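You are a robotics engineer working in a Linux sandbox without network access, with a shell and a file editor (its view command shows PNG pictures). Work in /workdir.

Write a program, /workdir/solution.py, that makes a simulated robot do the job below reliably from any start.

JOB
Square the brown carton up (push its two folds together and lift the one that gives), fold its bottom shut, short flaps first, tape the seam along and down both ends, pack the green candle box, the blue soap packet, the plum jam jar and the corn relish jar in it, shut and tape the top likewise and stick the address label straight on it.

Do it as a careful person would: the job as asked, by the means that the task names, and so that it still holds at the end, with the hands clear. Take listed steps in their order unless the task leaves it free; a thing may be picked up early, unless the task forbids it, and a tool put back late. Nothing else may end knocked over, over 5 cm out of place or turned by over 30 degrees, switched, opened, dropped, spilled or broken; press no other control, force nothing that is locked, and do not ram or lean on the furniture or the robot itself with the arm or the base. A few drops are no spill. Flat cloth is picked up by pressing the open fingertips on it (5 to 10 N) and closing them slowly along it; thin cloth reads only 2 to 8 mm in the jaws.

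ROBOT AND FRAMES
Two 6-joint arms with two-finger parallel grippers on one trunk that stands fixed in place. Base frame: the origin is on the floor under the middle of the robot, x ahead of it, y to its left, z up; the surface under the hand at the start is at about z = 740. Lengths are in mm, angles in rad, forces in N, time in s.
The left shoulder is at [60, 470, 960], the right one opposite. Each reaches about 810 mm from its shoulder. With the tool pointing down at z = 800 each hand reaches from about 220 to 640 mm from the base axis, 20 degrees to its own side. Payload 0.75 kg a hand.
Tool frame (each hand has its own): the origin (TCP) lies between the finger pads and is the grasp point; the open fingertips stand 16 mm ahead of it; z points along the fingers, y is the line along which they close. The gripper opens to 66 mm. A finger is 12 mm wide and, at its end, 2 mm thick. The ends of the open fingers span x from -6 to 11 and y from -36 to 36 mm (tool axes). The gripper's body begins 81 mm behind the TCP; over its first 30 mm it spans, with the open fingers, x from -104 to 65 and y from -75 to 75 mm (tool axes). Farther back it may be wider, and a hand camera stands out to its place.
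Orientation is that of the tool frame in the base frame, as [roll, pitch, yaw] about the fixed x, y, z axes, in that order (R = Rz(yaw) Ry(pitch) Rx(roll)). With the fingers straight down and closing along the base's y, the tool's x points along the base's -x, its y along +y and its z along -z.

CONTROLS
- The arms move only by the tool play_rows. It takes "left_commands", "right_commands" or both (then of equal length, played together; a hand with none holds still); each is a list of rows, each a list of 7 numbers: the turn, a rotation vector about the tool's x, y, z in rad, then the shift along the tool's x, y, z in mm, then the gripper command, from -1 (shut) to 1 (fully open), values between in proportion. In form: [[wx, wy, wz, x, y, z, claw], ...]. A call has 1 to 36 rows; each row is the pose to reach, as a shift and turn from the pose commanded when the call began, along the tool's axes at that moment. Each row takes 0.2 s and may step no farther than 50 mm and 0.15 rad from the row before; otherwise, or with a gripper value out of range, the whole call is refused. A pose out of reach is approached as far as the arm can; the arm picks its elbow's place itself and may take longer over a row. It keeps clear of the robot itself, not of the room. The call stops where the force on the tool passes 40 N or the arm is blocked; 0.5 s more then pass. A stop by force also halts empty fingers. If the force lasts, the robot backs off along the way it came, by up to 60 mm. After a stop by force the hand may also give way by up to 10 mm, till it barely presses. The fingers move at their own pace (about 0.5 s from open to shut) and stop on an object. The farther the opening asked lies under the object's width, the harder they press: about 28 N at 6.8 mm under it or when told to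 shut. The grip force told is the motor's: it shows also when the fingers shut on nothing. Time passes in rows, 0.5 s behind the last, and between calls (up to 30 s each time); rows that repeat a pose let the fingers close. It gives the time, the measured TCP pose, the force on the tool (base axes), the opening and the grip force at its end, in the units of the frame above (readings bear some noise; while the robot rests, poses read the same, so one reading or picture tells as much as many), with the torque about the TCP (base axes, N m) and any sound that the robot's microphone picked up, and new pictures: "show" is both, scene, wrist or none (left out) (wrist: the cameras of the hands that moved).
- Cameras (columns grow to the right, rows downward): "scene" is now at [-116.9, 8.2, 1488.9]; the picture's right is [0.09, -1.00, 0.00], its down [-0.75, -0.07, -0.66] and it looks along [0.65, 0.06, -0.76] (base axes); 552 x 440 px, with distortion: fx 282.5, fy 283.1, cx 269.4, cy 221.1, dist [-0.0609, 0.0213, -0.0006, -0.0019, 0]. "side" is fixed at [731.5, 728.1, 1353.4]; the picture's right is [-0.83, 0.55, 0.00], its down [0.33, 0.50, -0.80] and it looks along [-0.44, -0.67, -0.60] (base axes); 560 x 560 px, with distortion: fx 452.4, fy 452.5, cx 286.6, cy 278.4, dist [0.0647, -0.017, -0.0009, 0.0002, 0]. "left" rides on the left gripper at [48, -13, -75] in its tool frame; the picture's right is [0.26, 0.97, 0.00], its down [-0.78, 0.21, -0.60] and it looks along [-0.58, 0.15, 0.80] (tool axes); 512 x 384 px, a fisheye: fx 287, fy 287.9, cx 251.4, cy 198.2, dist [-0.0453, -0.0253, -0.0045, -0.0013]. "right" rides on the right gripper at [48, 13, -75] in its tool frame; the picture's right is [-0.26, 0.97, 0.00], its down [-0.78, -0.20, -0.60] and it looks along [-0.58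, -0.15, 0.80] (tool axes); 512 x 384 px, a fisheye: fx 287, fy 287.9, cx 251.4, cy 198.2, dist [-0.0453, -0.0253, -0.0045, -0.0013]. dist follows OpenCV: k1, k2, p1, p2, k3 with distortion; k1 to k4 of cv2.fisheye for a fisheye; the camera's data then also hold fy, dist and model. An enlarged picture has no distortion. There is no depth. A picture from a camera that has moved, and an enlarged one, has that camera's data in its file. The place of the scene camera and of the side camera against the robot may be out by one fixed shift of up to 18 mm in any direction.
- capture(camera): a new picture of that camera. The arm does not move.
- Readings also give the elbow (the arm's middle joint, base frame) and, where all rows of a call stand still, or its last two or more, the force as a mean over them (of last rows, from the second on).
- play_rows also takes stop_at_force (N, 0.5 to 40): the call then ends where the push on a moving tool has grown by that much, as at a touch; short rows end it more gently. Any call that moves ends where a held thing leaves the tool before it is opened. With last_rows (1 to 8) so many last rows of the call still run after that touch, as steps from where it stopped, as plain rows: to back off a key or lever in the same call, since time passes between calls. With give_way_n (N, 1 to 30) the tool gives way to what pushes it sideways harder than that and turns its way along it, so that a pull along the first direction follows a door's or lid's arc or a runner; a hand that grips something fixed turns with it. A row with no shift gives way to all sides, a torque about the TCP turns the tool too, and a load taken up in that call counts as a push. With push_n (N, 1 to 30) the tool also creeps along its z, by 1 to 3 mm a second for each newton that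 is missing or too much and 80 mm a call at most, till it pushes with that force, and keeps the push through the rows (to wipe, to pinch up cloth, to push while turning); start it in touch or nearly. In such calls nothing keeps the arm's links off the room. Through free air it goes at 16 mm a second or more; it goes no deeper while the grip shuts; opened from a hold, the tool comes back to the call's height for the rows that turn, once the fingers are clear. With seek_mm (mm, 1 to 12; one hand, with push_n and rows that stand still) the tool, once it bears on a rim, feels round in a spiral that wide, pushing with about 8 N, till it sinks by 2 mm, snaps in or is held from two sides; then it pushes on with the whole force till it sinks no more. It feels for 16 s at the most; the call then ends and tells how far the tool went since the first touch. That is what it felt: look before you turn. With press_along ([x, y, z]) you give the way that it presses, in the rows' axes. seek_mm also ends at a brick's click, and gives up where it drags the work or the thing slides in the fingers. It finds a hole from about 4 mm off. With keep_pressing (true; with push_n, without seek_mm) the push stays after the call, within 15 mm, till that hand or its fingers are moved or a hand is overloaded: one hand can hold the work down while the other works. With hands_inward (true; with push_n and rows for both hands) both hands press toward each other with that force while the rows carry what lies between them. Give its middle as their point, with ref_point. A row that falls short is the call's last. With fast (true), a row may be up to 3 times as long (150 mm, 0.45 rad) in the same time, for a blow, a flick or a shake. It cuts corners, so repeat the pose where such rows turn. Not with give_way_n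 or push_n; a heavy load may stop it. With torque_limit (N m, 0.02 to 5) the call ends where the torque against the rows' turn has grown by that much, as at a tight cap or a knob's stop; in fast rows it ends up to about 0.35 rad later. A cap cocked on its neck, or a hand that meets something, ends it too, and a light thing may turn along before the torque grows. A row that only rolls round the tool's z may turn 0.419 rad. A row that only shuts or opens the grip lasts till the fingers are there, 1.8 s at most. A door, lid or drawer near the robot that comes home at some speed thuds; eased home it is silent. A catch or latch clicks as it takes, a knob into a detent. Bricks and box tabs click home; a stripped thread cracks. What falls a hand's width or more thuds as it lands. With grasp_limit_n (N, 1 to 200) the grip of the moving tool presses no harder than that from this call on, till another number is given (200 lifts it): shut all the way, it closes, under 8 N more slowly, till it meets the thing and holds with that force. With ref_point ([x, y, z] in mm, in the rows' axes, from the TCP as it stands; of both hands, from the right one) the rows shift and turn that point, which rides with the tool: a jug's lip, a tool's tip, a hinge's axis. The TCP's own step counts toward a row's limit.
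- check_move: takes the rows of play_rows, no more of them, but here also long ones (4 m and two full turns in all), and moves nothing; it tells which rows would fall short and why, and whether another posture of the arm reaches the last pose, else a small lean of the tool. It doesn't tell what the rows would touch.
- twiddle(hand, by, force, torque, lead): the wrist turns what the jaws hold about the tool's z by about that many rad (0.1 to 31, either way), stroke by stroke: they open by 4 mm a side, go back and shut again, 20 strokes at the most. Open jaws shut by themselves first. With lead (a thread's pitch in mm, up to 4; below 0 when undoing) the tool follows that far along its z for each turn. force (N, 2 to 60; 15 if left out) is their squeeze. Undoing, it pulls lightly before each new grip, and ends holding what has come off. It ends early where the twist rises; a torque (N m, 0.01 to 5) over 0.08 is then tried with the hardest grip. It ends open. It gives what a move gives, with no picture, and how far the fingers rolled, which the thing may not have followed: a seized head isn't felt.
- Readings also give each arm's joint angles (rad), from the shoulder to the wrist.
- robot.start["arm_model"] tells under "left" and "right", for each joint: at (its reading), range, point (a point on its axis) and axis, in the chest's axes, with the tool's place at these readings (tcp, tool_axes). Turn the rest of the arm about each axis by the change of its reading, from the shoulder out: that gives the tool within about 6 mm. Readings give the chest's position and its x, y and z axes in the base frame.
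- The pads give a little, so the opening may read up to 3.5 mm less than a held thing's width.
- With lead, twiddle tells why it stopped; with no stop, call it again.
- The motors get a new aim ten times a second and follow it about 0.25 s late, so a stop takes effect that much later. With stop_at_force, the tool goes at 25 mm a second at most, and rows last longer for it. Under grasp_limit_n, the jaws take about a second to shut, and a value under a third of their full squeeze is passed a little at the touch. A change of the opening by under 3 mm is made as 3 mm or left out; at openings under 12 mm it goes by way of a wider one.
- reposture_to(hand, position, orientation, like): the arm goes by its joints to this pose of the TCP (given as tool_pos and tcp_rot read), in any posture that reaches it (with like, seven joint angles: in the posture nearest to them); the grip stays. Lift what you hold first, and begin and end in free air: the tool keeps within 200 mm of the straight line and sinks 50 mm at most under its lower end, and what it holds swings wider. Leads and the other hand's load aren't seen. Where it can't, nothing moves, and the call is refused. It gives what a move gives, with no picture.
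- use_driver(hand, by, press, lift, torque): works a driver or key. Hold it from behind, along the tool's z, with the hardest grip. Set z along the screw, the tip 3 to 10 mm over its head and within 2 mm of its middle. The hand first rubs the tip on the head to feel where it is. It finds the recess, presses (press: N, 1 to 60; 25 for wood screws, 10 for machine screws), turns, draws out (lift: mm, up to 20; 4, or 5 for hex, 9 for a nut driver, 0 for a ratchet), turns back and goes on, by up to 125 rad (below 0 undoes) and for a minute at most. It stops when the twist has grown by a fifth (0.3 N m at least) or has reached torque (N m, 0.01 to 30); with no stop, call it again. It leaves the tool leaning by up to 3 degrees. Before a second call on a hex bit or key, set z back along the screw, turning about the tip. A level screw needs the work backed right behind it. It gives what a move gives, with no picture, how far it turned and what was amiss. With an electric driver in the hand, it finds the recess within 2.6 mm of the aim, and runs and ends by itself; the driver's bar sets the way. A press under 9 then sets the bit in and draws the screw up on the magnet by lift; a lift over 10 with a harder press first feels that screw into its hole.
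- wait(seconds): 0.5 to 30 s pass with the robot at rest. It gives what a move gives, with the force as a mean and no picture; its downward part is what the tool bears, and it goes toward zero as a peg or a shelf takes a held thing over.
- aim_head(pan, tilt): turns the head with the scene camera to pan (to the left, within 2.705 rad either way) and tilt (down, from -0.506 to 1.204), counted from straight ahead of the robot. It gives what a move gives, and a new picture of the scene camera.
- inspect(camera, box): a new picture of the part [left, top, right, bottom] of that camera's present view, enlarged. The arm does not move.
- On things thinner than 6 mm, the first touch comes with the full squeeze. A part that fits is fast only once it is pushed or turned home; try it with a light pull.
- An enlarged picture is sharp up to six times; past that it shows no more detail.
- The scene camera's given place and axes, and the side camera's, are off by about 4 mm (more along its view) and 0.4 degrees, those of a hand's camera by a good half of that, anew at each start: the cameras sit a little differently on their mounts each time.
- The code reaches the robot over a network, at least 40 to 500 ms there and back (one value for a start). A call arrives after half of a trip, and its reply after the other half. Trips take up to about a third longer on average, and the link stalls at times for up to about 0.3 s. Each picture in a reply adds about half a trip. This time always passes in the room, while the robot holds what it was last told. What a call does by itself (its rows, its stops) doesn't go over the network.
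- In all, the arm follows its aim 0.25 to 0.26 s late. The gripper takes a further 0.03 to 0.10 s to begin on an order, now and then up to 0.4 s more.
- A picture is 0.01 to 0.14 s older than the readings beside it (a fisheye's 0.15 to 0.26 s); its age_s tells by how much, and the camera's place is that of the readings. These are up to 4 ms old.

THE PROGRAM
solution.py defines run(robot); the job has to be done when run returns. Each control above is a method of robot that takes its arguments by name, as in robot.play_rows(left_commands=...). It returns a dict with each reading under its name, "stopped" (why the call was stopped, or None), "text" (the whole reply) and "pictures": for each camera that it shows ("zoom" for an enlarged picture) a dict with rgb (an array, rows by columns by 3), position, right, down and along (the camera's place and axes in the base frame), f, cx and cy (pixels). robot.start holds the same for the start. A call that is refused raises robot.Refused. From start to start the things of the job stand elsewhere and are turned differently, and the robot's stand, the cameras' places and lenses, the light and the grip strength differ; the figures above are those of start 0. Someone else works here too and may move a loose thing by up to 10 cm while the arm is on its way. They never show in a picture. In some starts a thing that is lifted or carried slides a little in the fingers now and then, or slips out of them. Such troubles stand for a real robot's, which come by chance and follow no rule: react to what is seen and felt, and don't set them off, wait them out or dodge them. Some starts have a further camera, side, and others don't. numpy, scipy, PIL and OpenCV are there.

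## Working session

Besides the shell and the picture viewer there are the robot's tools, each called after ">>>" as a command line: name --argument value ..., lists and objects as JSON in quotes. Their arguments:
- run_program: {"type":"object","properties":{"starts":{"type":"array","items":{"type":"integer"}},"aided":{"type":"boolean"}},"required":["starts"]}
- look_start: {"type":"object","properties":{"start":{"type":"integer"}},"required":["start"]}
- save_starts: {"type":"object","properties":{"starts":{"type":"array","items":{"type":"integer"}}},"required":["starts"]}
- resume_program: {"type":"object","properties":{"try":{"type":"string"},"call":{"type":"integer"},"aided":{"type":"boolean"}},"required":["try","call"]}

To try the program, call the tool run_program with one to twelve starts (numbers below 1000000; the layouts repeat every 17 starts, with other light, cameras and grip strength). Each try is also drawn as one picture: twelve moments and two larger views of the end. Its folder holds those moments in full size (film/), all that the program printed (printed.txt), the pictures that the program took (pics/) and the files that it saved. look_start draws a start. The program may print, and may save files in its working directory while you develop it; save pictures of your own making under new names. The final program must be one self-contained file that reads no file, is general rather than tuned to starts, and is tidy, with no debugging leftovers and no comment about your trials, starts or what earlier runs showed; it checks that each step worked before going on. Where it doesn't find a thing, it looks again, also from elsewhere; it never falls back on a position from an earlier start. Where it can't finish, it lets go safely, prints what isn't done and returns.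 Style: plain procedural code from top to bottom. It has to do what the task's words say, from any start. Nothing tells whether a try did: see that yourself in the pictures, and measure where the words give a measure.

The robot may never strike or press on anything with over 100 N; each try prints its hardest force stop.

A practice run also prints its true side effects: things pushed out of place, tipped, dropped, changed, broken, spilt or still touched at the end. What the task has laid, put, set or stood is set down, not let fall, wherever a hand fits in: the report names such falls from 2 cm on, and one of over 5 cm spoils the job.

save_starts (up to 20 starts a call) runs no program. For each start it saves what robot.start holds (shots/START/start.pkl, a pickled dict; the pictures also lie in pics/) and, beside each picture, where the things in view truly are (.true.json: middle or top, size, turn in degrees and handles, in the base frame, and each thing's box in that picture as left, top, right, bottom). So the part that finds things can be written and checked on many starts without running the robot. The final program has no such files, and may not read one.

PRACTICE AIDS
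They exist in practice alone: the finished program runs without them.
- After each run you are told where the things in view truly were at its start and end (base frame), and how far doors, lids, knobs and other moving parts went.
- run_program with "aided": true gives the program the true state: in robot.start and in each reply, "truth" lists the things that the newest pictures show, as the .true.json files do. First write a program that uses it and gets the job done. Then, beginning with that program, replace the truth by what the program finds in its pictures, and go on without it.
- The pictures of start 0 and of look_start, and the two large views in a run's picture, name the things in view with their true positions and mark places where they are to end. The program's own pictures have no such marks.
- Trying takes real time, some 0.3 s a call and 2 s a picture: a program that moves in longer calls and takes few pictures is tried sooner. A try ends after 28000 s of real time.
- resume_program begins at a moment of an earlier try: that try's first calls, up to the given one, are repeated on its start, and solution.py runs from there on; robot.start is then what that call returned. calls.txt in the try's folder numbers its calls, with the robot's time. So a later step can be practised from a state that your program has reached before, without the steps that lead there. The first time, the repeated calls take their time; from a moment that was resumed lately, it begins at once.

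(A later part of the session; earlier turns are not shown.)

View /workdir/tmp/m.png

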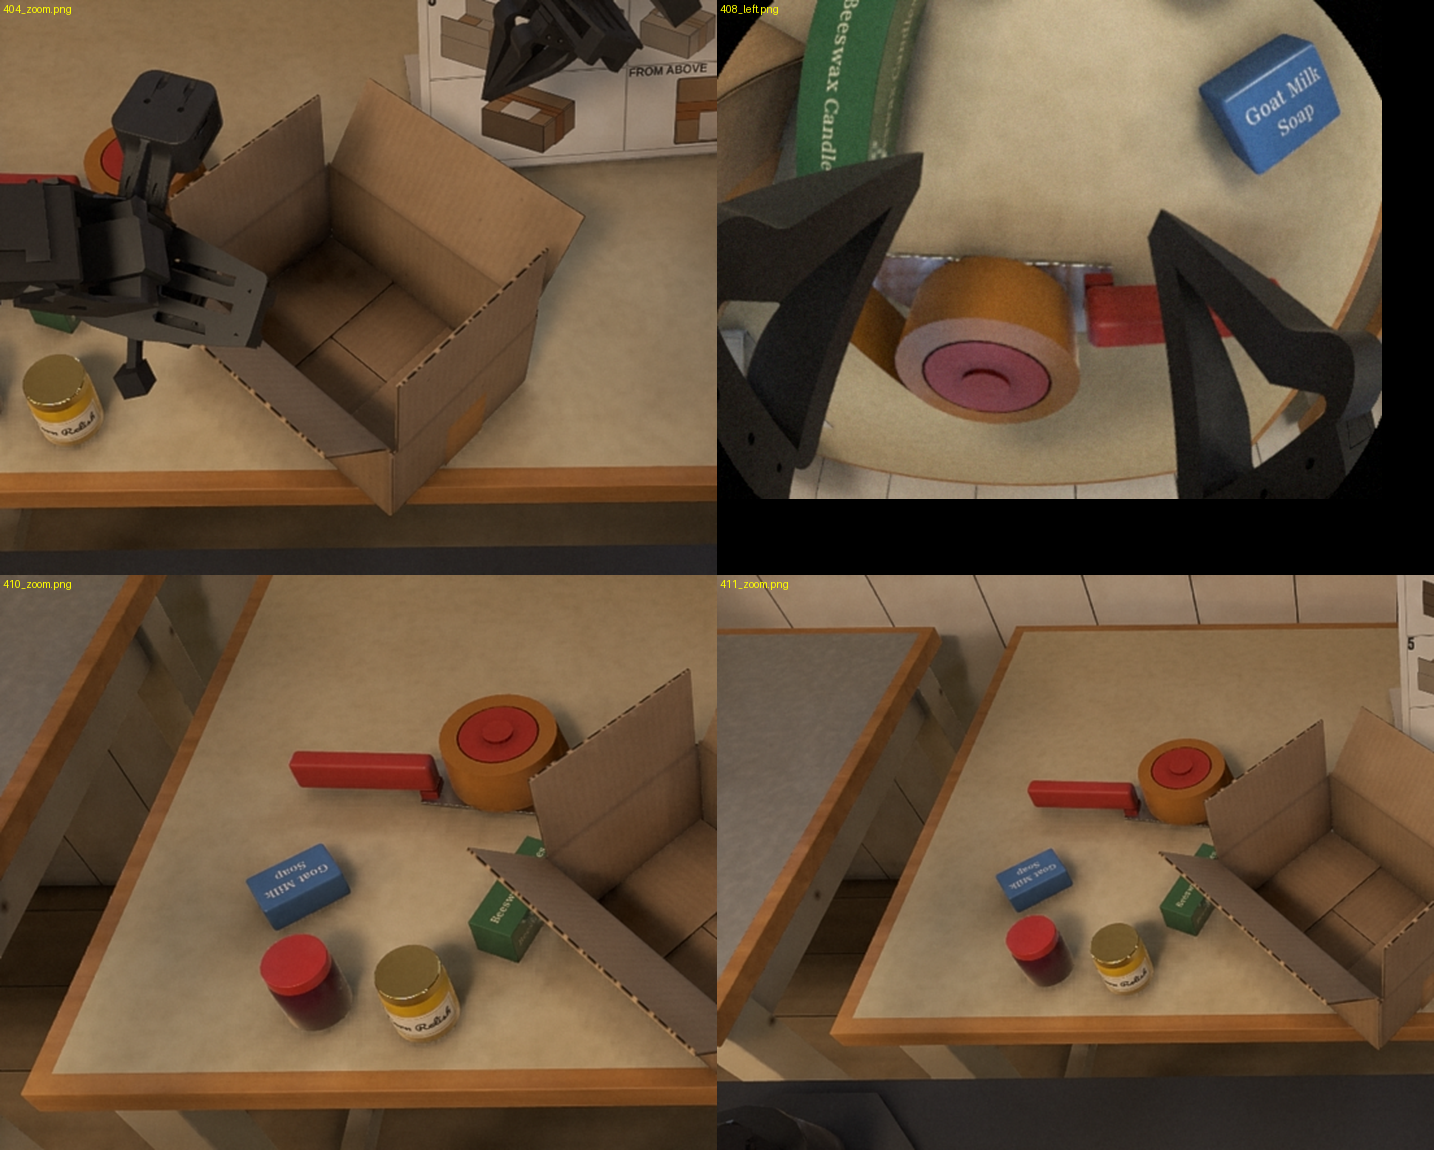

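```bash
cd /workdir && grep -n "^def " work1.py work2.py work4.py && sed -n '/^def taping_place/,$p' work1.py | head -150
```

```text
work1.py:8:def left_fold(wall, share):
work1.py:15:def left_fold_keys(walls, share, swing, tilt, offset):
work1.py:26:def right_fold_keys(walls, share, offset, flip):
work1.py:50:def fold_path(hand, walls, way):
work1.py:58:def fold_ways():
work1.py:71:def press_folds(force):
work1.py:76:def span():
work1.py:80:def leave_folds():
work1.py:87:def free_carton():
work1.py:115:def lift_fold(ways, walls, height):
work1.py:151:def catch_fold(ways, walls):
work1.py:163:def square_up():
work1.py:207:def upper_wall():
work1.py:214:def carrying_keys(slant, offset, delay, flip):
work1.py:234:def stand_up():
work1.py:278:def open_carton():
work1.py:292:def front_wall():
work1.py:298:def draw_into_place(middle, yaw):
work1.py:319:def release_flap():
work1.py:324:def taping_place():
work1.py:335:def turn_for_taping():
work1.py:346:def squaring_keys(lean):
work1.py:364:def creasing_keys(end, first, last, roll, flip):
work1.py:379:def crease(hand, end, first, last=170):
work1.py:389:def fold_bottom_short_flaps():
work1.py:418:def long_flap_keys(side, a, first, R):
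work1.py:423:def front_flap_options(first):
work1.py:428:def back_flap_keys(first):
work1.py:436:def hold_seam(keys):
work1.py:450:def hold_taped_seam():
work1.py:456:def fold_long_flaps():
work2.py:18:def gun_axes(yaw, dip, roll):
work2.py:22:def gun_key(roller, G):
work2.py:29:def taping_key(a, b, c, dip, twist=0, swing=0):
work2.py:36:def raising_keys(toward, draw):
work2.py:56:def grip(name, options, width, skip=('arm',)):
work2.py:75:def take_gun():
work2.py:92:def pried():
work2.py:97:def look_at_held_gun():
work2.py:125:def roll(*places, step=8):
work2.py:134:def aim_gun(*place):
work2.py:146:def on_seam(a, c):
work2.py:150:def press_roller(a):
work2.py:163:def tab_end():
work2.py:168:def bring_gun():
work2.py:182:def on_near_wall(a, c, twist=0):
work2.py:186:def tape_near_end():
work2.py:206:def tape_along():
work2.py:220:def tape_far_end():
work2.py:258:def lowering_keys():
work2.py:266:def put_gun_back():
work2.py:283:def is_bare(picture, places):
work2.py:295:def bare_places():
work2.py:307:def bottom_is_up():
work2.py:313:def tape_seam():
work4.py:8:def far_flap_keys(azimuth, lean, flip):
work4.py:16:def shut_top():
work4.py:41:def label_key(centre, yaw, slant, flip, tilt, opening):
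work4.py:48:def labelling_keys(slant, tilt, flip):
work4.py:57:def pressing_options():
work4.py:64:def label_slip(centre, yaw):
work4.py:80:def check_label():
work4.py:90:def lay_label():
work4.py:119:def press_label():
def taping_place():
    """Where the left arm can bear the gun at both ends of the carton, and the gun's handle passes the leaflet."""
    for yaw in range(34 if WORLD['box']['state'] == 'standing' else 41, 48):
        middle = WORLD['station'] + np.interp(WORLD['station'][0], [365, 392], [2.8, 1.2]) * (yaw - 34) * Y
        handle = middle + np.outer([330, 380, 435], heading(yaw)) + (at(0, 0, -10)[2] - TABLE) * Z
        if distance_to_block(handle, WORLD['blocks']['leaflet']).min() > 42:
            break
    log('   option: yaw', yaw)
    return middle, yaw + 2


def turn_for_taping():
    middle, yaw = taping_place()
    for slack in (13, 18, 24):
        lack = yaw - yaw_of(WORLD['box']['u'])
        if abs(lack) < 3.2 and np.linalg.norm(WORLD['box']['middle'] - middle) < slack:
            return
        draw_into_place(middle, yaw + np.clip(lack / 2, -1.5, 2))
        release_flap()
        look_at_carton()


def squaring_keys(lean):
    """Push the near flap beside the pinched wall: the carton comes square and the flap folds in."""
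    u, n = box_axes()

    def key(wall, inward, height, opening, across):
        back = -u * cosd(wall) - n * sind(wall)
        out = np.cross(back, Z)
        point = front_wall() - (LONG / 2 + 2) * u + across * back + (2 - inward) * out + (height - 2) * Z
        return tips_at(point, leaning(-out, lean, -1), opening)

    wall = min(WORLD['box']['wall'], 90)
    steps = ((0, 66, 3, 60, 53), (15, 66, 5, 60, 53), (30, 64, 6, 54, 56), (45, 60, 6, 44, 61),
             (60, 56, 5, 28, 68), (75, 52, 4, 16, 78), (90, 48, 2, 0, 80), (105, 46, 0, 0, 80))
    return [key(wall - 8, -25, 64, 60, 53), key(wall, 0, 64, 60, 53)] + [
        key(90, r * sind(fold) + more, r * cosd(fold), opening, across)
        for fold, r, more, opening, across in steps]


def creasing_keys(end, first, last, roll, flip):
    """Astride an end wall, one finger folds the short flap in and squeezes it against the wall.

    Bent that far, the flap springs back only to level.
    """
    u, n = box_axes()
    R = axes(-(Z * cosd(roll) + n * sind(roll)) * cosd(24) - end * u * sind(24), flip * end * u)
    steps = ((0, 66, 66), (25, 62, 66), (45, 56, 66), (70, 50, 66), (90, 48, 66), (110, 48, 66),
             (125, 47, 58), (140, 44, 44), (155, 40, 26), (165, 38, 15), (170, 38, 8))
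    keys = [tips_at(on_short_flap(end, 0, r, fold), R, opening, -flip)
            for fold, r, opening in steps if first <= fold <= last]
    way_out = [k for k in keys[:0:-1]] + [shifted(keys[1], 55 * Z - 15 * end * u)]
    return [shifted(keys[0], 20 * end * u + 8 * Z)] + keys + way_out


def crease(hand, end, first, last=170):
    keys = approach({hand: lambda: [creasing_keys(end, first, last, roll, flip)
                                    for roll in (0, 10, 20, 30, -10) for flip in (1, -1)]},
                    look_at_carton)[hand]
    half = len(keys) // 2 + 1
    move(hand, *keys[1:half], step=6)
    note('creased')
    move(hand, *keys[half:], step=10)


def fold_bottom_short_flaps():
    draw_into_place(WORLD['station'], STATION_YAW)
    for _ in range(3):
        look_at_carton(walls=(0, -15, 15))
        keys = approach({'right': lambda: [squaring_keys(lean) for lean in (55, 50)]}, look_at_carton)['right']
        move('right', *keys[1:], step=6)
        note('squared')
        set_box(middle=WORLD['station'], wall=88, folds=[0, 0, 0, 95])
        look_at_carton()
        if abs(WORLD['box']['wall'] - 90) < 7:
            break
        move('right', *keys[::-1], step=12)
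        set_box(folds=[0, 0, 0, 15])
    else:
        raise Trouble('the carton does not come square')
    R = aim('right')[1]
    move('right', tips_at(on_short_flap(-1, 0, 48, 80), R, 0), tips_at(on_short_flap(-1, 0, 52, 50), R, 10),
         tips_at(at(-128, 0, 48), R, 40), tips_at(at(-140, 0, 10), R, 56), tips_at(at(-136, 0, -22), R, 56),
         tips_at(at(-127, 0, -22), R, 56), step=14)
    release_flap()
    set_box(folds=[0, 0, 0, 50])
    crease('left', 1, 0)
    set_box(folds=[0, 92, 0, 50])
    withdraw('right', 30)
    crease('right', -1, 25)
    set_box(folds=[0, 92, 0, 92])
    look_at_carton()


def long_flap_keys(side, a, first, R):
    keys = [tips_at(on_long_flap(side, a, 60, fold), R, 0) for fold in range(first, 91, 15)]
    return [shifted(keys[0], (25 - first) * side * box_axes()[1]), *keys, shifted(keys[-1], -5 * Z)]


def front_flap_options(first):
    return [long_flap_keys(1, 88, first, slanting(azimuth, lean, flip))
            for azimuth in (-90, -110) for lean in (40, 46) for flip in (1, -1)]


def back_flap_keys(first):
    """The shut fingers fold the back flap; in five more keys one of them reaches over the seam."""
    R = slanting(40, 43, 1)
    point, raised = on_long_flap(-1, 80, 60, 90) - 6 * Z, turn(turn(Z, 40) @ box_axes()[0], 12) @ R
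    return [*long_flap_keys(-1, 80, first, R), *[tips_at(point, raised, w, 1) for w in (0, 22, 44, OPEN)],
            tips_at(point - 4 * Z, R, OPEN, 1)]


def hold_seam(keys):
    """The right hand takes over both long flaps, which frees the left one."""
    set_box(folds=[88, 92, 88, 92])
    WORLD['doubts'] = [{'folds': [50, 92, back, 92]} for back in (50, -40)]
    note('folded'); peek()
    move('right', *keys, step=7, bend=4)
    bear('right', 9)
    note('holding')
    n = box_axes()[1]
    move('left', shifted(aim('left'), 20 * n + 40 * Z), shifted(aim('left'), 100 * n + 100 * Z))
    if likeliest(look_at_carton(), [{}, *WORLD['doubts']]) or lag('right', -Z) > 32:
        raise Trouble('the long flaps are not held shut')


def hold_taped_seam():
    keys = approach({'right': lambda: [[shifted(back_flap_keys(0)[-1], up * Z) for up in (60, 0)]]}, look_at_carton)
    move('right', keys['right'][1], step=10)
    bear('right', 9)


def fold_long_flaps():
    first = -45 if min(WORLD['box']['folds']) < 0 else 0
    keys = approach({'left': lambda: front_flap_options(first), 'right': lambda: [back_flap_keys(first)]}, look_at_carton)
    play({'left': keys['left'][1:], 'right': keys['right'][1:-5]}, step=7)
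    hold_seam(keys['right'][-5:])
```

```bash
cd /workdir && cat dev.py mk.py dry.py final.py
```

```text
# ================= development harness (never in the final program) =================
import pickle, base64, traceback
np.set_printoptions(precision=1, suppress=True, linewidth=200)
DRY = globals().get('DRY', False)
def wrap(degrees, period=360):
    return (degrees + period / 2) % period - period / 2


def log(*a):
    if DRY:
        if 'option' in str(a[0]): print(*a)
    else:
        with open('log.txt', 'a') as f: print(f"[{LINK.get('calls',0)} {LINK['reply']['time']}]", *a, file=f)
def save_state():
    if DRY: return
    with open('state.pkl', 'ab') as f: pickle.dump((LINK['calls'], pickle.dumps((ARM, {**WORLD, 'casts': CASTS}, ERRORS))), f)
class Counting:
    def __init__(s, robot): s._r = robot
    def __getattr__(s, n):
        f = getattr(s._r, n)
        if n in ('start', 'Refused'): return f
        def call(**kw):
            r = f(**kw); LINK['calls'] += 1
            if r.get('pictures'): LINK['last_truth'] = r.get('truth', [])
            x = [l[:170] for l in r['text'].split('\n') if l.startswith(('stopped', 'heard')) or any(w in l for w in ('leant', 'out of reach', 'short', 'block', 'hot', 'overload'))]
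            if x: log('!!', x)
            if n == 'play_rows' and not DRY:
                with open('forces.pkl', 'ab') as g: pickle.dump((LINK['calls'], {h: (ARM[h]['command'], r[h + '_joint angles'], r[h + '_tool_pos'], r[h + '_tcp_rot'], r[h + '_contact_force'], r[h + '_wrist_torque']) for h in HANDS}), g)
            if r.get('pictures') and not DRY:
                with open('truth.pkl', 'ab') as g: pickle.dump((LINK['calls'], LINK.get('stage'), r.get('truth', []), {h: (joints(h), gap(h), reading(h)) for h in HANDS}, {**WORLD.get('box', {}), 'errors': dict(ERRORS), 'hold': WORLD.get('hold'), 'things': dict(WORLD.get('things', {}))}), g)
            return r
        return call
def note(tag):
    if DRY: return
    log(tag, *[f"{h[0]}: e={pose(h)[0]-aim(h)[0]} F={np.array(LINK['reply'][h+'_contact_force']).round()} gap={gap(h):.0f}/{LINK['reply'][h+'_finger_force']:.0f}N" for h in HANDS])
_choose = choose
def choose(hand, options, skip=('carton', 'arm'), held=False):
    i, q = _choose(hand, options, skip, held); keys = options[i]; Q = trace(hand, keys, q)
    c = clearances(hand, Q, max(k[2] for k in keys), skip); c = {n: round(v.min()) for n, v in c.items() if v.min() < (5 if DRY else 15) and (n != 'table' or (LINK['stage'] == 'turn_over' and v.min() < -3)) and (n!='stand' or v.min()<-12)}
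    m = min(map(joint_margin, Q)); b = np.abs(Q[:, 4]).min()
    e = Q[:,2].min()-CRANK
    if DRY and not globals().get('VERBOSE'):
        w = {**{n.split()[-2 if ' ' in n else 0]: v for n, v in c.items() if v < 0}, **({'m': round(m, 2)} if m < 0.08 else {}), **({'q4': round(b, 2)} if b < 0.12 else {}), **({'el': round(e, 2)} if e < 0.25 else {})}
        LINK.setdefault('warn', {})[LINK['stage'] + ':' + hand[0] + (str(len(WORLD['blocks'])) + '+' * (ARM[hand]['load'] is not None) if 'pack' in LINK['stage'] else '')] = ','.join(f'{k}={v}' for k, v in w.items())
    else: log(f"   {LINK.get('stage')} {hand} option {i}/{len(options)} margin {m:.2f} q4 {b:.2f} elbow {e:.2f}", c)
    return i, q
def true_carton():
    T = {t['name']: t for t in LINK.get('last_truth', [])}
    if 'brown carton' not in T: return None
    t = T['brown carton']; state = WORLD['box']['state']
    s = ' '.join(''.join(w[0] for w in n.split()[2:]) + f"={v['now']:.0f}" for n, v in sorted(T.items()) if n.startswith('brown carton') and 'flap' in n and abs(v['now']) > 1.5 and (state != 'upright' or 'top' in n or abs(v['now'] - 90) > 3))
    ws = [abs(k - T['brown carton ' + w + ' wall']['now']) for w, k in (('left', 0), ('right', 0), ('back', 180)) if 'brown carton ' + w + ' wall' in T]
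    wall = ws[0] if ws else WORLD['box']['wall']; u = -heading(t['yaw']); c = np.array(t['centre'])
    if state == 'upright': u, wall = -u, 180 - wall
    m = c - 85 * cosd(wall) * u if t['tilt'] < 45 else c - 86.7 * (u * cosd(wall) + np.cross(Z, u) * sind(wall))
    return m, u, wall, (f"tilt={t['tilt']} z={t['foot_top_z'][0]:.0f} " if t['tilt'] not in (0, 90) or round(t['foot_top_z'][0]) not in (740, 741, 742, 825, 826) else '') + s
def saw_carton(x, match):
    t = true_carton()
    log(f"look {x[:2].round()} yaw {x[3]:.0f} wall {x[4]:.0f} m {match:.2f}", *(['err', np.r_[x[:2] - t[0][:2], wrap(x[3] - yaw_of(t[1])), x[4] - t[2]].round(), t[3]] if t else []))
def saw_thing(name, x, match):
    t = {t['name']: t for t in LINK.get('last_truth', [])}.get(name)
    log(f"   saw {name.split()[-2:][0]} {x.round()} m {match:.2f}", *(['err', np.r_[x[:2] - t['centre'][:2], 0 if 'jar' in name else wrap(x[2] - t['yaw'], 180)].round()] if t else []))
def saw_held(x, match, held):
    t = {t['name']: t for t in LINK.get('last_truth', [])}.get('red tape gun'); p, R = pose('left'); P = lambda v: p + R @ (x[:3] + held @ (v - GRIP)); M = np.array([*box_axes(), Z])
    if t: ec, eh = M @ (P(np.zeros(3)) - t['centre']), M @ (P(np.array([-93.3, -17.2, 0])) - t['handles'][0])
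    log(f'   held {x.round()} m {match:.2f} roller', where(P(ROLLER)).round(), *(['err c', ec.round(), 'h', eh.round()] if t else []))
def side_zoom(P, half):
    pic = WORLD.get('side')
    if pic is None: return zoom(P, half)
    c = project(pic, P); w = half * pic['f'] / np.linalg.norm(P - pic['position'])
    try: LINK['robot'].inspect(camera='side', box=[int(max(0, c[0] - w)), int(max(0, c[1] - w)), int(min(559, c[0] + w)), int(min(559, c[1] + w))])
    except LINK['robot'].Refused: LINK['calls'] += 0
def peek(side=False):
    if DRY: return
    (side_zoom if side else zoom)(WORLD['blocks']['carton'][0], 290); t = true_carton()
    if t: log(f'   true {t[0][:2].round()} yaw {yaw_of(t[1]):.0f} wall {t[2]:.0f}', t[3])
def run(robot):
    LINK['calls'] = globals().get('CALLS', 0); connect(Counting(robot)); WORLD.update(blocks={}, things={}, held=None, taped=None, doubts=[])
    if not DRY and 'side' in robot.start.get('pictures', {}): WORLD['side'] = {k: v for k, v in develop(robot.start, 'side').items() if k in ('position', 'f', 'middle', 'axes')}
    if 'SAVED' in globals():
        a, w, e = pickle.loads(base64.b64decode(SAVED)); ARM.update(a); WORLD.update(w); ERRORS.update(e); CASTS.update(w.get('casts', {}))
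    for stage in STAGES:
        LINK['stage'] = stage
        if not DRY: log('=====', stage); save_state()
        try: eval(stage) if '(' in stage else attempt(*eval(stage.rstrip('2') + ','))
        except Trouble as e:
            print('TROUBLE in', stage, e, [f.name+':'+str(f.lineno) for f in traceback.extract_tb(e.__traceback__)[2:]]); log('TROUBLE', e); return finish()
    if not DRY: log('===== end'); save_state(); print('done', LINK['reply']['time']); finish()
def log_trouble(e):
    t = ' '.join(f.name + ':' + str(f.lineno) for f in traceback.extract_tb(e.__traceback__)[1:]); log('TROUBLE', e, t)
    if DRY: print(t)
def _staged(name):
    f = globals()[name]
    def g(*a):
        LINK['stage'] = name
        if not DRY: log('=====', name + '()' + ' ' * (WORLD['box']['state'] == 'upright' and name not in ('shut_top', 'turn_over')) + '#' * (WORLD['box']['state'] == 'upright' and name not in ('shut_top', 'turn_over'))); save_state()
        return f(*a)
    globals()[name] = g
for _n in 'free_carton square_up stand_up fold_long_flaps shut_top bring_gun take_gun tape_near_end tape_along tape_far_end put_gun_back turn_over'.split(): _staged(_n)
def finish():
    if not DRY and 'carton' in WORLD['blocks']: log('END'); peek(); peek(True)
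def check(hand, keys):
    Q = trace(hand, [aim(hand), *keys], ARM[hand]['q'])
    if Q is None: return
    c = clearances(hand, Q, 22, ('carton',)); c = {n: round(v.min()) for n, v in c.items() if v.min() < 10 and (n != 'stand' or v.min() < -12)}
    m = min(map(joint_margin, Q)); b = np.abs(Q[:, 4]).min()
    if min([0,*[v + 12 * (n in ('stand', 'arm')) - 10 * (n == 'leaflet') for n, v in c.items()]]) < -6 or m < 0.1 or b < 0.15 or Q[:,2].min()-CRANK < 0.35: log(f"   {LINK.get('stage')} option: check {where(keys[-1][0]+keys[-1][1]@WORLD['hold'][0]).round()} margin {m:.2f} q4 {b:.2f} elbow {Q[:,2].min()-CRANK:.2f}", c)
def see_roller(P=None):
    if not DRY: (zoom if P is not None and where(P)[0] < 0 else side_zoom)(pose('left')[0] + pose('left')[1] @ WORLD['hold'][0] if P is None else P, 130)
DRY_WIDTH = {'take_gun': 22}
def see_goods():
    if DRY: return
    for t in LINK['robot'].capture(camera='left').get('truth', []):
        if t['name'] in GOODS and t['name'] not in WORLD['blocks']: log('   in', t['name'], where(np.array(t['centre'])).round(), round(wrap(t['yaw'] - yaw_of(WORLD['box']['u']), 180)), t['tilt'])
def see_label(tag):
    if DRY: return
    note(tag); (side_zoom if tag in ('end', 'up 40', 'up 10') else zoom)(pose('right')[0] if tag != 'end' else at(0, 0, 0), 130); t = {t['name']: t for t in LINK['last_truth']}.get('address label')
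    if t: log('   label', where(np.array(t['centre'])).round(), round(t['yaw'] - yaw_of(WORLD['box']['u'])), t['tilt'], t['foot_top_z'])
"""mk.py FIRST LAST [TRY_FOLDER] : solution.py for the stages FIRST..LAST (resumed at FIRST from that try)"""
import sys,pickle,base64,glob,re,os
ALL=[l.strip() for l in open('stages.txt') if l.strip()]
def source(extra=''):
    return ''.join(open(f).read() for f in ['core.py','model.py','sight.py','look1.py']+sorted(glob.glob('work?.py'))+['dev.py'])+(open('exp.py').read() if os.path.exists('exp.py') else '')+extra
if __name__=='__main__':
    a,b=sys.argv[1:3]; stages=ALL[ALL.index(a):ALL.index(b)+1] if b in ALL else b.split(";")
    extra=f'\nSTAGES={stages!r}\n'
    if len(sys.argv)>3:
        d=glob.glob(f'runs/{int(sys.argv[3]):03d}_start'+(sys.argv[4] if len(sys.argv)>4 else '*'))[0]; marks=[l for l in open(d+'/log.txt') if '=====' in l]
        line=[l for l in marks if l.split('===== ')[1].strip()==a] or [marks[-1]]
        call=int(line[0][1:].split()[0]); f=open(d+'/state.pkl','rb')
        while True:
            s=pickle.load(f)
            if s[0]==call: break
        extra+=f'CALLS={call}\nSAVED={base64.b64encode(s[1])!r}\n'; print('resume',os.path.basename(d),'call',call,line[0].strip())
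    open('solution.py','w').write(source(extra))
"""Kinematics-only stand-in: dry.py [-v] START... (all stages)"""
import sys,pickle,json,glob,time,numpy as np
from scipy.spatial.transform import Rotation as Rot
import core as K, mk
class Fake:
    class Refused(Exception): pass
    def __init__(s,n):
        s.start=pickle.load(open(f'shots/{n}/start.pkl','rb')); T={}
        for f in glob.glob(f'shots/{n}/pics/*.true.json'):
            for t in json.load(open(f))['things']: T[t['name']]=t
        if 'red tape gun' not in T:
            c,y={4:((480,370),-82),9:((640,330),-82),13:((610,450),-82),14:((560,390),-60),16:((570,470),-82)}[n]
            T['red tape gun']={'name':'red tape gun','centre':[*c,769],'size':[307,125,58],'yaw':y}
        s.start['truth']=list(T.values()); s.r=dict(s.start); s.calls=0; s.pics=0
        s.cmd={h:(np.array(s.r[h+'_tool_pos']),Rot.from_euler('xyz',s.r[h+'_tcp_rot']).as_matrix()) for h in K.HANDS}
        s.q={h:np.delete(np.array(s.r[h+'_joint angles']),2) for h in K.HANDS}; s.qc={h:s.q[h].copy() for h in K.HANDS}
    def out(s,dt=0.1):
        s.calls+=1; s.r=dict(s.r); s.r['time']=round(s.r['time']+dt,1); s.r['stopped']=None; s.r['text']=''; return s.r
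    def play_rows(s,**kw):
        r=s.out(0)
        for h in K.HANDS:
            rows=kw.get(h+'_commands')
            if not rows: continue
            assert len(rows)<=36
            p0,R0=s.cmd[h]
            for row in rows:
                p=p0+R0@row[3:6]; R=R0@Rot.from_rotvec(row[:3]).as_matrix(); q=K.inverse(h,p,R,s.qc[h])
                if q is None: print('DRY: out of reach',s.M['LINK']['stage'],h,p); continue
                if np.abs(q-s.qc[h]).max()>0.7: print('DRY: jump',s.M['LINK']['stage'],h,p,(q-s.qc[h]).round(2).tolist())
                s.qc[h]=q; w,sag=K.softness(q); s.q[h]=np.clip(s.q[h],q+sag-w,q+sag+w)
            s.cmd[h]=(p,R); pm,Rm=K.forward(h,s.q[h])
            r[h+'_tool_pos']=pm.tolist(); r[h+'_tcp_rot']=Rot.from_matrix(Rm).as_euler('xyz').tolist()
            r[h+'_joint angles']=np.insert(s.q[h],2,0).tolist(); r[h+'_finger_gap']=max(33*(1+rows[-1][6]),s.width(h)); n=len(rows)
        r['time']=round(r['time']+0.2*n+0.6,1)
        return r
    def width(s,h): return s.M['LINK'].get('dry width') if h=='left' and s.M['LINK'].get('dry width') else 2.5
    def wait(s,seconds): return s.out(seconds)
    def capture(s,camera): return s.out()
    def inspect(s,camera,box): return s.out()
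    def aim_head(s,pan,tilt): return s.out()
LEAF=[[f+96,e-210,0] for f,e in zip([640,670,660,670,545,572,560,590,730,730,680,620,610,740,700,570,690],[220,230,170,130,170,230,90,160,130,110,50,170,240,160,120,150,230])]
def one(n):
    import io,contextlib
    buf=io.StringIO()
    with contextlib.redirect_stdout(buf):
        t=time.time(); R=Fake(n); M={'DRY':True,'VERBOSE':'-v' in sys.argv,'TRUE_LEAFLET':'-l' in sys.argv}; exec(compile(mk.source(f'\nSTAGES={mk.ALL!r}\n'),'sol','exec'),M); R.M=M
        def feel(ds,reach,**kw): M['play']({h:[M['shifted'](M['aim'](h),(18 if h=='right' and len(ds)>1 else 10)*d)] for h,d in ds.items()}); return True
        def survey():
            W=M['WORLD']; W.update(blocks={},things={}); M['park'](*K.HANDS); T={t['name']:t for t in R.start['truth']}; t=T['brown carton']; u=-K.heading(t['yaw'])
            M['set_box'](state='lying',middle=np.array(t['centre'])-85*u,u=u,wall=2.2,folds=[0]*4)
            for k in (*M['GOODS'],'red tape gun','address label'): M['set_thing'](k,[*T[k]['centre'][:2],T[k]['yaw']])
            M['set_thing']('leaflet',LEAF[n]); M['choose_station']()
        for k in ('calibrate','look_at_carton','look_at','look_at_goods','look_from_hand','look_at_held_gun','likeliest','check_label','glance'): M[k]=lambda *a,**k:None
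        M['look_at_held_gun']=lambda *a:True; M['is_bare']=lambda *a:np.zeros(1,bool)
        M['bottom_is_up']=lambda:M['WORLD']['box']['state']=='standing'
        M['label_slip']=lambda *k:(np.zeros(3),0)
        def grip(name,options,width,*a,g=M['grip']): M['LINK']['dry width']=width; return g(name,options,width,*a)
        def let_go(o,g=M['let_go']): M['LINK']['dry width']=0; return g(o)
        def attempt(step,*a): M['WORLD']['doubts']=[]; return step(*a)
        M.update(grip=grip,let_go=let_go,attempt=attempt)
        M['survey']=survey; exec(open('dry_more.py').read(),M)
        M['feel']=feel; M['squeeze']=lambda:12; M['press_folds']=lambda f:None; M['span']=lambda c=iter(range(0,-1000,-10)):next(c); M['bear']=lambda *a:None; M['run'](R)
    return f"--- {n}: {R.calls} calls {R.r['time']} s, cpu {time.time()-t:.0f} "+' '.join(f'{k}({v})' for k,v in M['LINK'].get('warn',{}).items() if v)+"\n"+buf.getvalue()
if __name__=='__main__':
    from multiprocessing import Pool
    starts=[int(a) for a in sys.argv[1:] if a[0]!='-'] or range(17)
    with Pool(2) as P:
        for s in P.imap(one,starts): print(s,end='')
"""final.py : writes final_solution.py (and with 'go', solution.py) without the development code"""
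import re,glob,ast,sys,builtins
src=''.join(open(f).read() for f in ['core.py','model.py','sight.py','look1.py']+sorted(glob.glob('work?.py')))
DEV={'log','note','peek','check','log_trouble','saw_carton','saw_thing','saw_held','see_roller','see_goods','see_label'}
isdev=lambda n:isinstance(n,ast.Expr) and isinstance(n.value,ast.Call) and getattr(n.value.func,'id',0) in DEV
lines=src.split('\n'); cuts=[]
for n in ast.walk(ast.parse(src)):
    if isinstance(n,ast.If) and not n.orelse and all(map(isdev,n.body)): cuts.append(n)
for n in ast.walk(ast.parse(src)):
    if isdev(n) and not any(c.lineno<=n.lineno<=c.end_lineno for c in cuts if isinstance(c,ast.If)): cuts.append(n)
for n in sorted(cuts,key=lambda n:(-n.lineno,-n.col_offset)):
    a,b=lines[n.lineno-1][:n.col_offset],lines[n.end_lineno-1][n.end_col_offset:]
    new=a.rstrip('; ')+b if a.strip() else a+b.lstrip('; ')
    lines[n.lineno-1:n.end_lineno]=[new] if new.strip() else []
s='\n'.join(lines)
for a,b in ((" and (push('right', u) > 4 or DRY)"," and push('right', u) > 4"),(" or (DRY and way > 36)",""),(" or DRY",""),(" and not DRY",""),(" 'rgb': rgb,","")): s=s.replace(a,b)
s=re.sub(r' or \(DRY and [^)]*\)','',s)
T=ast.parse(s)
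stored={n.id for n in ast.walk(T) if isinstance(n,ast.Name) and not isinstance(n.ctx,ast.Load)}|{n.name for n in ast.walk(T) if isinstance(n,(ast.FunctionDef,ast.ClassDef,ast.ExceptHandler))}|{n.arg for n in ast.walk(T) if isinstance(n,ast.arg)}|{'np','cv2','Rotation'}|set(dir(builtins))
used={n.id for n in ast.walk(T) if isinstance(n,ast.Name) and isinstance(n.ctx,ast.Load)}
print('undefined',used-stored); print('unused',{n for n in stored-used-set(dir(builtins)) if n and n!='_'})
print('long',[i+1 for i,l in enumerate(s.split('\n')) if len(l)>124],'lines',s.count('\n'),'semicolons',[i+1 for i,l in enumerate(s.split('\n')) if '); ' in l and '"""' not in l])
open('final_solution.py','w').write(s)
if 'go' in sys.argv: open('solution.py','w').write(s)
```

```bash
cd /workdir && sed -n '/^def open_carton/,/^def taping_place/p' work1.py; sed -n '/^def free_carton/,/^def lift_fold/p' work1.py; for s in 216 217; do echo "--- $s"; cat runs/109_start$s/printed.txt; grep -E "TROUBLE|=====" runs/109_start$s/log.txt | cut -c1-150 | tr '\n' ';' | sed 's/=====//g'; echo; done
```

```text
def open_carton():
    if WORLD['box']['state'] == 'lying':
        WORLD['doubts'] = [{'state': 'lying', 'u': WORLD['box']['u'], 'wall': wall} for wall in (2.2, 25, 45, 85, 115)]
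        clear_goods()
        if WORLD['box']['wall'] < 8:
            free_carton()
            clear_goods()
        if WORLD['box']['wall'] < 84:
            square_up()
        stand_up()


# --------------------------------------------------------- folding the flaps

def front_wall():
    """The middle of the front wall's upper crease, also while the carton is askew."""
    wall = WORLD['box']['wall']
    return at((SHORT / 2 + 2) * cosd(wall), (SHORT / 2 + 2) * sind(wall), 0)


def draw_into_place(middle, yaw):
    """Pinch the front flap from above and draw the carton there."""
    def keys(tilt, lean, flip):
        def key(crease, u, opening, tilt):
            R = turn(u, -tilt) @ axes(-Z * cosd(lean) - u * sind(lean), flip * np.cross(Z, u))
            return tips_at(crease + 40 * u + tilt / 2 * np.cross(Z, u) + 61 * Z, R, opening)

        place = middle + (SHORT / 2 + 2) * heading(yaw + 90) + (at(0, 0, -1)[2] - TABLE) * Z
        pinch = key(front_wall(), WORLD['box']['u'], OPEN, tilt)
        return [shifted(pinch, 50 * Z), pinch, shifted(pinch, 0, 0), key(place, heading(yaw), 0, 0)]

    way = approach({'left': lambda: [keys(tilt, lean, flip) for tilt in (0, 15) for lean in (0, 10, 20)
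                                     for flip in (1, -1)]}, look_at_carton)['left']
    move('left', way[1], step=15)
    jaws('left', 0)
    if not 1 < gap('left') < 7:
        raise Trouble('the front flap is not between the fingers')
    move('left', way[3], step=12)
    set_box(middle=middle - SHORT / 2 * cosd(WORLD['box']['wall']) * heading(yaw), u=heading(yaw))


def release_flap():
    jaws('left', OPEN)
    nudge('left', 60 * Z)


def taping_place():
def free_carton():
    """Two fingertips slide the flat carton out from under the robot's stand and away from the feeder."""
    def options():
        keys = [tips_at(WORLD['box']['middle'] - a * u + 10 * Z, leaning(heading(yaw), 0, flip), 50)
                for a in (70, 110, 30) for yaw in (50, 90, 10) for flip in (-1, 1)]
        return [[shifted(k, 50 * Z), shifted(k, 9 * Z), k, shifted(k, way), shifted(k, way + 50 * Z)] for k in keys]

    for _ in range(4):
        u, n = box_axes()
        ahead = 205 - WORLD['box']['middle'][0] + (LONG + SHORT) / 2 * abs(u[0]) + (HIGH / 2 + FLAP) * abs(n[0])
        low = [shifted(key, -10 * Z) for key in fold_path('right', [2, 8, 30], fold_ways()['right'])]
        aside = 18 - room_along('right', low, 'feeder')
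        if max(ahead, aside) < 10:
            return
        way = (ahead > 0) * (ahead + 10) * X + (aside > 0) * (aside + 20) * u
        log('   option: drag', way)
        keys = approach({'right': options}, look_at_carton)['right']
        move('right', keys[1], step=20)
        feel({'right': -Z}, 30)
        bear('right', 11)
        nudge('right', way, step=7)
        note('dragged')
        ease('right')
        move('right', keys[-1])
        set_box(middle=WORLD['box']['middle'] + way)
        look_at_carton()


def lift_fold(ways, walls, height):
--- 216
open_carton: the carton has sunk back
done 1325.5
[0 0.0]  survey;[9 11.4]  calibrate;[49 121.8]  open_carton;[49 121.8]  free_carton();[49 121.8]  square_up();[94 193.2] TROUBLE the carton has sunk back open_carton:1400 g:2464 square_up:1301;[103 210.8]  square_up();[136 272.3]  stand_up();[160 327.6]  fold_bottom_short_flaps;[192 411.4]  turn_for_taping;[202 428.0]  seal;[202 428.0]  fold_long_flaps();[216 459.8]  bring_gun();[216 459.8]  take_gun();[235 508.3]  tape_near_end();[241 522.6]  tape_along();[269 561.3]  tape_far_end();[295 622.4]  put_gun_back();[313 670.9]  turn_top_up;[314 670.9]  turn_over();[336 724.5]  turn_for_taping2;[347 748.5]  spread_flaps;[360 788.6]  pack,'green candle box';[383 832.8]  pack,'blue soap packet';[405 872.4]  pack,'plum jam jar';[426 912.8]  pack,'corn relish jar';[448 954.6]  seal2;[448 954.6]  shut_top();[479 1031.1]  bring_gun() #;[479 1031.1]  take_gun() #;[498 1073.9]  tape_near_end() #;[505 1088.0]  tape_along() #;[529 1122.1]  tape_far_end() #;[555 1183.2]  put_gun_back() #;[573 1228.6]  lay_label;[603 1289.4]  press_label;[625 1325.5]  end;
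--- 217
done 1414.5
[0 0.0]  survey;[9 12.1]  calibrate;[49 105.8]  open_carton;[61 127.6]  free_carton();[61 127.6]  square_up();[111 192.6]  stand_up();[136 240.8]  fold_bottom_short_flaps;[172 320.4]  turn_for_taping;[184 336.4]  seal;[184 336.4]  fold_long_flaps();[195 362.1]  bring_gun();[195 362.1]  take_gun();[219 410.4]  tape_near_end();[228 425.7]  tape_along();[313 515.7]  tape_far_end();[339 570.9]  put_gun_back();[362 628.6]  bring_gun();[362 628.6]  take_gun();[382 670.1]  tape_near_end();[389 683.8]  tape_along();[413 712.5]  tape_far_end();[437 765.4]  put_gun_back();[453 808.7]  turn_top_up;[454 808.7]  turn_over();[476 855.3]  turn_for_taping2;[487 876.7]  spread_flaps;[499 912.4]  pack,'green candle box';[523 954.0]  pack,'blue soap packet';[549 1004.5]  pack,'plum jam jar';[570 1037.4]  pack,'corn relish jar';[592 1073.3]  seal2;[592 1073.3]  shut_top();[623 1146.6]  bring_gun() #;[623 1146.6]  take_gun() #;[644 1188.0]  tape_near_end() #;[652 1201.4]  tape_along() #;[680 1233.6]  tape_far_end() #;[706 1289.5]  put_gun_back() #;[722 1329.6]  lay_label;[751 1381.8]  press_label;[774 1414.5]  end;
```

```bash
cd /workdir && sed -n '75,320p' work2.py
```

```text
def take_gun():
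    WORLD['hold'] = HELD @ (ROLLER - GRIP), HELD

    def options():
        taping = [taping_key(0, 150, 60, 85), taping_key(-160, 0, 0, 92), taping_key(150, 0, -35, 0)]
        return [[shifted(up[0], 60 * Z, 54), shifted(up[0], 0, 54), *up, *taping]
                for up in (raising_keys(*way) for way in RAISINGS)]

    keys = grip('red tape gun', options, 22, ('carton', 'arm'))
    ARM['left']['load'] = np.c_[(GUN_BALLS[:, :3] - GRIP) @ HELD.T, GUN_BALLS[:, 3]]
    del WORLD['blocks']['red tape gun']
    WORLD.setdefault('gun home', WORLD['things']['red tape gun'])
    move('left', *keys[3:9], step=15, bend=4.5)
    move('left', *keys[9:11], step=25, bend=4.5)
    note('gun up')


def pried():
    """The angle by which the gun's handle has levered the jaws open."""
    return np.interp(gap('left'), [22, 23, 24.6, 26.9, 30.1], [0, 5, 11, 18, 26])


def look_at_held_gun():
    """See how the gun hangs in the hand, where it can slip and swing; say how well it matches."""
    (position, R), (offset, held) = pose('left'), WORLD['hold']
    parts = [*LOOKS['red tape gun'][0][:2], slab((32, -50, -24), (125, -40, 24))]
    if gap('left') < 12:
        raise Trouble('the tape gun is not in the hand')

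    def model(x):
        return [position + (x[:3] + (part - GRIP) @ (spin(x[3:]) @ HELD).T) @ R.T for part in parts]

    def fit_from(guess):
        return fit(picture, signs, model, [*guess[:5], pried()], [5, 4, 6, 3, 8, 3], (40, 30, 20, 12, 8, 5, 4, 4))

    picture = zoom(position + R @ (offset - held @ ROLLER), 210)
    signs = evidence(picture, LOOKS['red tape gun'][2](picture))
    last = np.r_[offset - held @ (ROLLER - GRIP), np.degrees(rotvec(held @ HELD.T))]
    x, _, match = fit_from(last - np.clip(last / 2, -5, 5))
    slipped = max((fit_from([slide, 0, out, 0, swing]) for slide in (0, 25, 50) for out in (0, 25)
                   for swing in (-40, -20, 0, 20)), key=lambda found: found[2] - np.linalg.norm(found[0][:3]) / 300)
    if match < 0.36 or slipped[2] > match + 0.17:
        x, _, match = slipped
    held = spin(x[3:]) @ HELD
    saw_held(x, match, held)
    if match > 0.36:
        WORLD['hold'] = x[:3] + held @ (ROLLER - GRIP), held
    return match


def roll(*places, step=8):
    keys = [taping_key(*place) for place in places]
    check('left', keys)
    LINK['heard'] = ''
    move('left', *keys, step=step, bend=4.5)
    log('   roller', where(pose('left')[0] + pose('left')[1] @ WORLD['hold'][0]).round(), 'lag', [round(lag('left', d)) for d in (*box_axes(), Z)], 'F', [round(push('left', d)) for d in (*box_axes(), Z)], round(gap('left'),1), LINK['heard'][-40:])
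    return LINK['heard']


def aim_gun(*place):
    """Bring the roller to a place in free air, and put right how the gun is seen to hang there."""
    for _ in range(3):
        move('left', taping_key(*place), step=15, bend=4.5)
        settle('left')
        before = WORLD['hold']
        if look_at_held_gun() < 0.15:
            raise Trouble('the tape gun hangs askew')
        if np.linalg.norm(WORLD['hold'][0] - before[0]) < 4 and angle_between(WORLD['hold'][1], before[1]) < 3:
            return


def on_seam(a, c):
    return a, 8, c, np.interp(a, [-112, -80, 119], [84, 82, 78])


def press_roller(a):
    """Step the roller down onto the seam until it bears with 8 N; return the height that it is aimed at."""
    look_at_carton()
    aim_gun(*on_seam(a, 26))
    least = lag('left', -Z)
    for c in range(22, -46, -4):
        roll(on_seam(a, c))
        least = min(least, lag('left', -Z))
        if lag('left', -Z) - least > 8 * give('left', Z) or (DRY and c < -8):
            return c
    raise Trouble('the roller felt nothing')


def tab_end():
    """The top's tape ends above where the bottom's comes up."""
    return -55 if WORLD['box']['state'] == 'standing' else -39


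def bring_gun():
    """Take the gun to the near end; where it slides in the jaws on the way, it is laid down and taken anew."""
    way = [(40, 170, 50, 85), (-120, 120, 50, 90), (-155, 20, 30, 90)]
    for allowed in (19, 22, 25, np.inf):
        take_gun()
        roll(*way, step=25)
        aim_gun(*on_near_wall(-156, -10))
        offset, held = WORLD['hold']
        if np.linalg.norm((offset - held @ (ROLLER - GRIP))[::2]) < allowed:
            return
        roll(*way[::-1], step=25)
        put_gun_back()


def on_near_wall(a, c, twist=0):
    return a, 5, c, 87, twist, 3


def tape_near_end():
    """Start the tape low on the near wall; the right hand keeps the carton from sliding.

    The hand twists the gun, which pries the jaws open, until the tape is heard to rip off the roll, and a little more.
    """
    bear('right', 21)
    for more in (6, 12):
        roll(on_near_wall(-152, tab_end()), on_near_wall(-143, tab_end()))
        for twist in range(4, 25, 4):
            if 'rip' in roll(on_near_wall(-127, tab_end(), twist), step=4) or DRY and twist > 20:
                break
        twist += more
        heard = roll(on_near_wall(-127, tab_end(), twist), on_near_wall(-127, -12, twist), step=4)
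        if 'rip' in heard or more > 6 or DRY:
            break
        roll(on_near_wall(-150, -20))
        aim_gun(*on_near_wall(-156, -10))
    roll(on_near_wall(-127, -5, twist), on_near_wall(-128, 7), (-116, 5, 24, 86), step=4)


def tape_along():
    """The roller and the first stretch of tape hold the flaps, so the right hand can make way."""
    c = press_roller(-112)
    roll(on_seam(-92, c))
    ease('right')
    u, n = box_axes()
    move('right', *[shifted(aim('right'), way) for way in (30 * Z + 10 * u, 45 * Z + 45 * u, 60 * Z + 45 * u - 150 * n)])
    for a in np.linspace(-50, 116, 5):
        if 'rip' not in roll(on_seam(a, c)) and not DRY:
            roll(on_seam(a, 26))
            c = press_roller(a - 60)
            roll(on_seam(a, c))


def tape_far_end():
    """Dab the tape over the far edge, roll it down and tip the blade against it; the right hand backs the carton.

    Where the jaws are pried open, the gun's nose runs down the wall by itself.
    """
    def stop_keys(R):
        return [tips_at(at(a, 0, c), R, OPEN) for a, c in ((-165, 20), (-140, -22), (-122, -22))]

    look_at_carton()
    keys = approach({'right': lambda: [stop_keys(slanting(0, lean, flip)) for lean in (50, 40, 30) for flip in (-1, 1)]},
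                    look_at_carton)['right']
    roll((119, 0, 30, 70), step=12)
    for force in (7.5, 9, 10.5):
        roll((155, 0, 35, 35), (150, 0, 24, 0), step=12)
        look_at_carton()
        u = WORLD['box']['u']
        move('right', *stop_keys(keys[0][1])[1:], step=10)
        look_at_held_gun()
        roll((152, 0, 22, 0))
        aim_gun(152, 0, 6, 0)
        free, level = lag('left', -u), pried()
        for c in range(-2, -31, -7):
            roll((152, 0, c, 0), (152, 0, c, 0), (118, 0, c, 0), step=5)
            pressed = lag('left', -u) - free
            deep = 118 - np.clip(1.3 * (force * give('left', u) - pressed), 0, 14) * (pressed > 5)
            roll((deep, 0, c, 0), step=4)
            sunk = 3.4 * (pried() - level)
            if sunk > 30 or c + lag('left', -Z) < -7 and lag('left', -u) - free > 5 + (118 - deep) / 5 or (DRY and c < -5):
                break
        heard = roll((deep, 0, tab_end() + sunk / 2 - np.clip(lag('left', -Z), 2, 8), 0), step=4)
        if 'rip' in heard and lag('left', -Z) < 9.5 or sunk > 30 or force > 10 or DRY:
            break
        roll((deep + 25, 0, tab_end(), 30), (165, 0, tab_end(), 50), (160, 0, 30, 50))
    roll((deep + 16, 0, tab_end() + 4, 30), (deep + 16, 0, tab_end() + 4, 62, -8), step=5)
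    roll((170, 0, tab_end(), 60), (165, 30, 50, 70), step=15)
    withdraw('right', 60)


def lowering_keys():
    """With its nose on the table, the gun swings back in the jaws to how it was taken."""
    offset, held = WORLD['hold']
    WORLD['hold'] = offset + (HELD - held) @ (ROLLER - GRIP), HELD
    options = [[aim('left'), *raising_keys(*way)[::-1]] for way in RAISINGS]
    return options[choose('left', options, ('carton', 'arm', 'leaflet'), held=True)[0]]


def put_gun_back():
    """A gun that lay at the end of the arm's reach is laid down a little nearer."""
    centre, yaw = WORLD['gun home']
    out = (centre - shoulder('left')) * [1, 1, 0]
    centre = centre - unit(out) * np.clip(np.linalg.norm(out) - 550, 5, 22)
    WORLD['things']['red tape gun'] = centre, yaw
    move('left', lowering_keys()[1], step=25, bend=4.5)
    settle('left')
    look_at_held_gun()
    keys = lowering_keys()
    move('left', *keys[1:3], step=25, bend=4.5)
    move('left', *keys[3:], step=12, bend=4.5)
    set_thing('red tape gun', [*centre[:2], yaw])
    let_go(54)
    nudge('left', 80 * Z)


def is_bare(picture, places):
    """Tape is redder than the card to either side of it, and less yellow where it glares; places are (a, c)."""
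    def excess(colour):
        on, beside = (np.median(sample(picture[colour], project(picture, np.array(
            [[at(a, b, c) for b in across] for a, c in places]))), 1) for across in (range(-14, 15, 4), (-60, -45, 45, 60)))
        return on - beside

    signs = excess('red') - np.minimum(excess('yellow'), 0) / 3
    log('   tape', (100 * signs).round())
    return signs < 0.035


def bare_places():
    """The head looks at the seam and the near end, the left hand at the far end."""
    u, n = box_axes()
    tab = np.array([(LONG / 2 + CARD, c) for c in (-10, -21, -32)])
    views = viewing_postures('left', at(LONG / 2, 0, -20), -u - 0.7 * n - 0.8 * Z, 0.15, 220)
    travel('left', min(views, key=lambda q: np.abs(q - ARM['left']['q']).sum()), OPEN)
    far_end = glance('left')
    park(*HANDS)
    return np.r_[is_bare(look_at_carton(), [*tab * [-1, 1], *[(a, 1) for a in SEAM]]),
                 is_bare(far_end, tab)]


def bottom_is_up():
    """Either way up the carton has the same outline, so the tape has to tell."""
    top = RIM['standing'] + 1 - RIM[WORLD['box']['state']]
    return is_bare(look_at_carton(), [(a, top) for a in SEAM]).mean() < 0.35


def tape_seam():
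    bring_gun()
    tape_near_end()
    tape_along()
    WORLD['taped'] = WORLD['box']['state']
    tape_far_end()
    put_gun_back()
```

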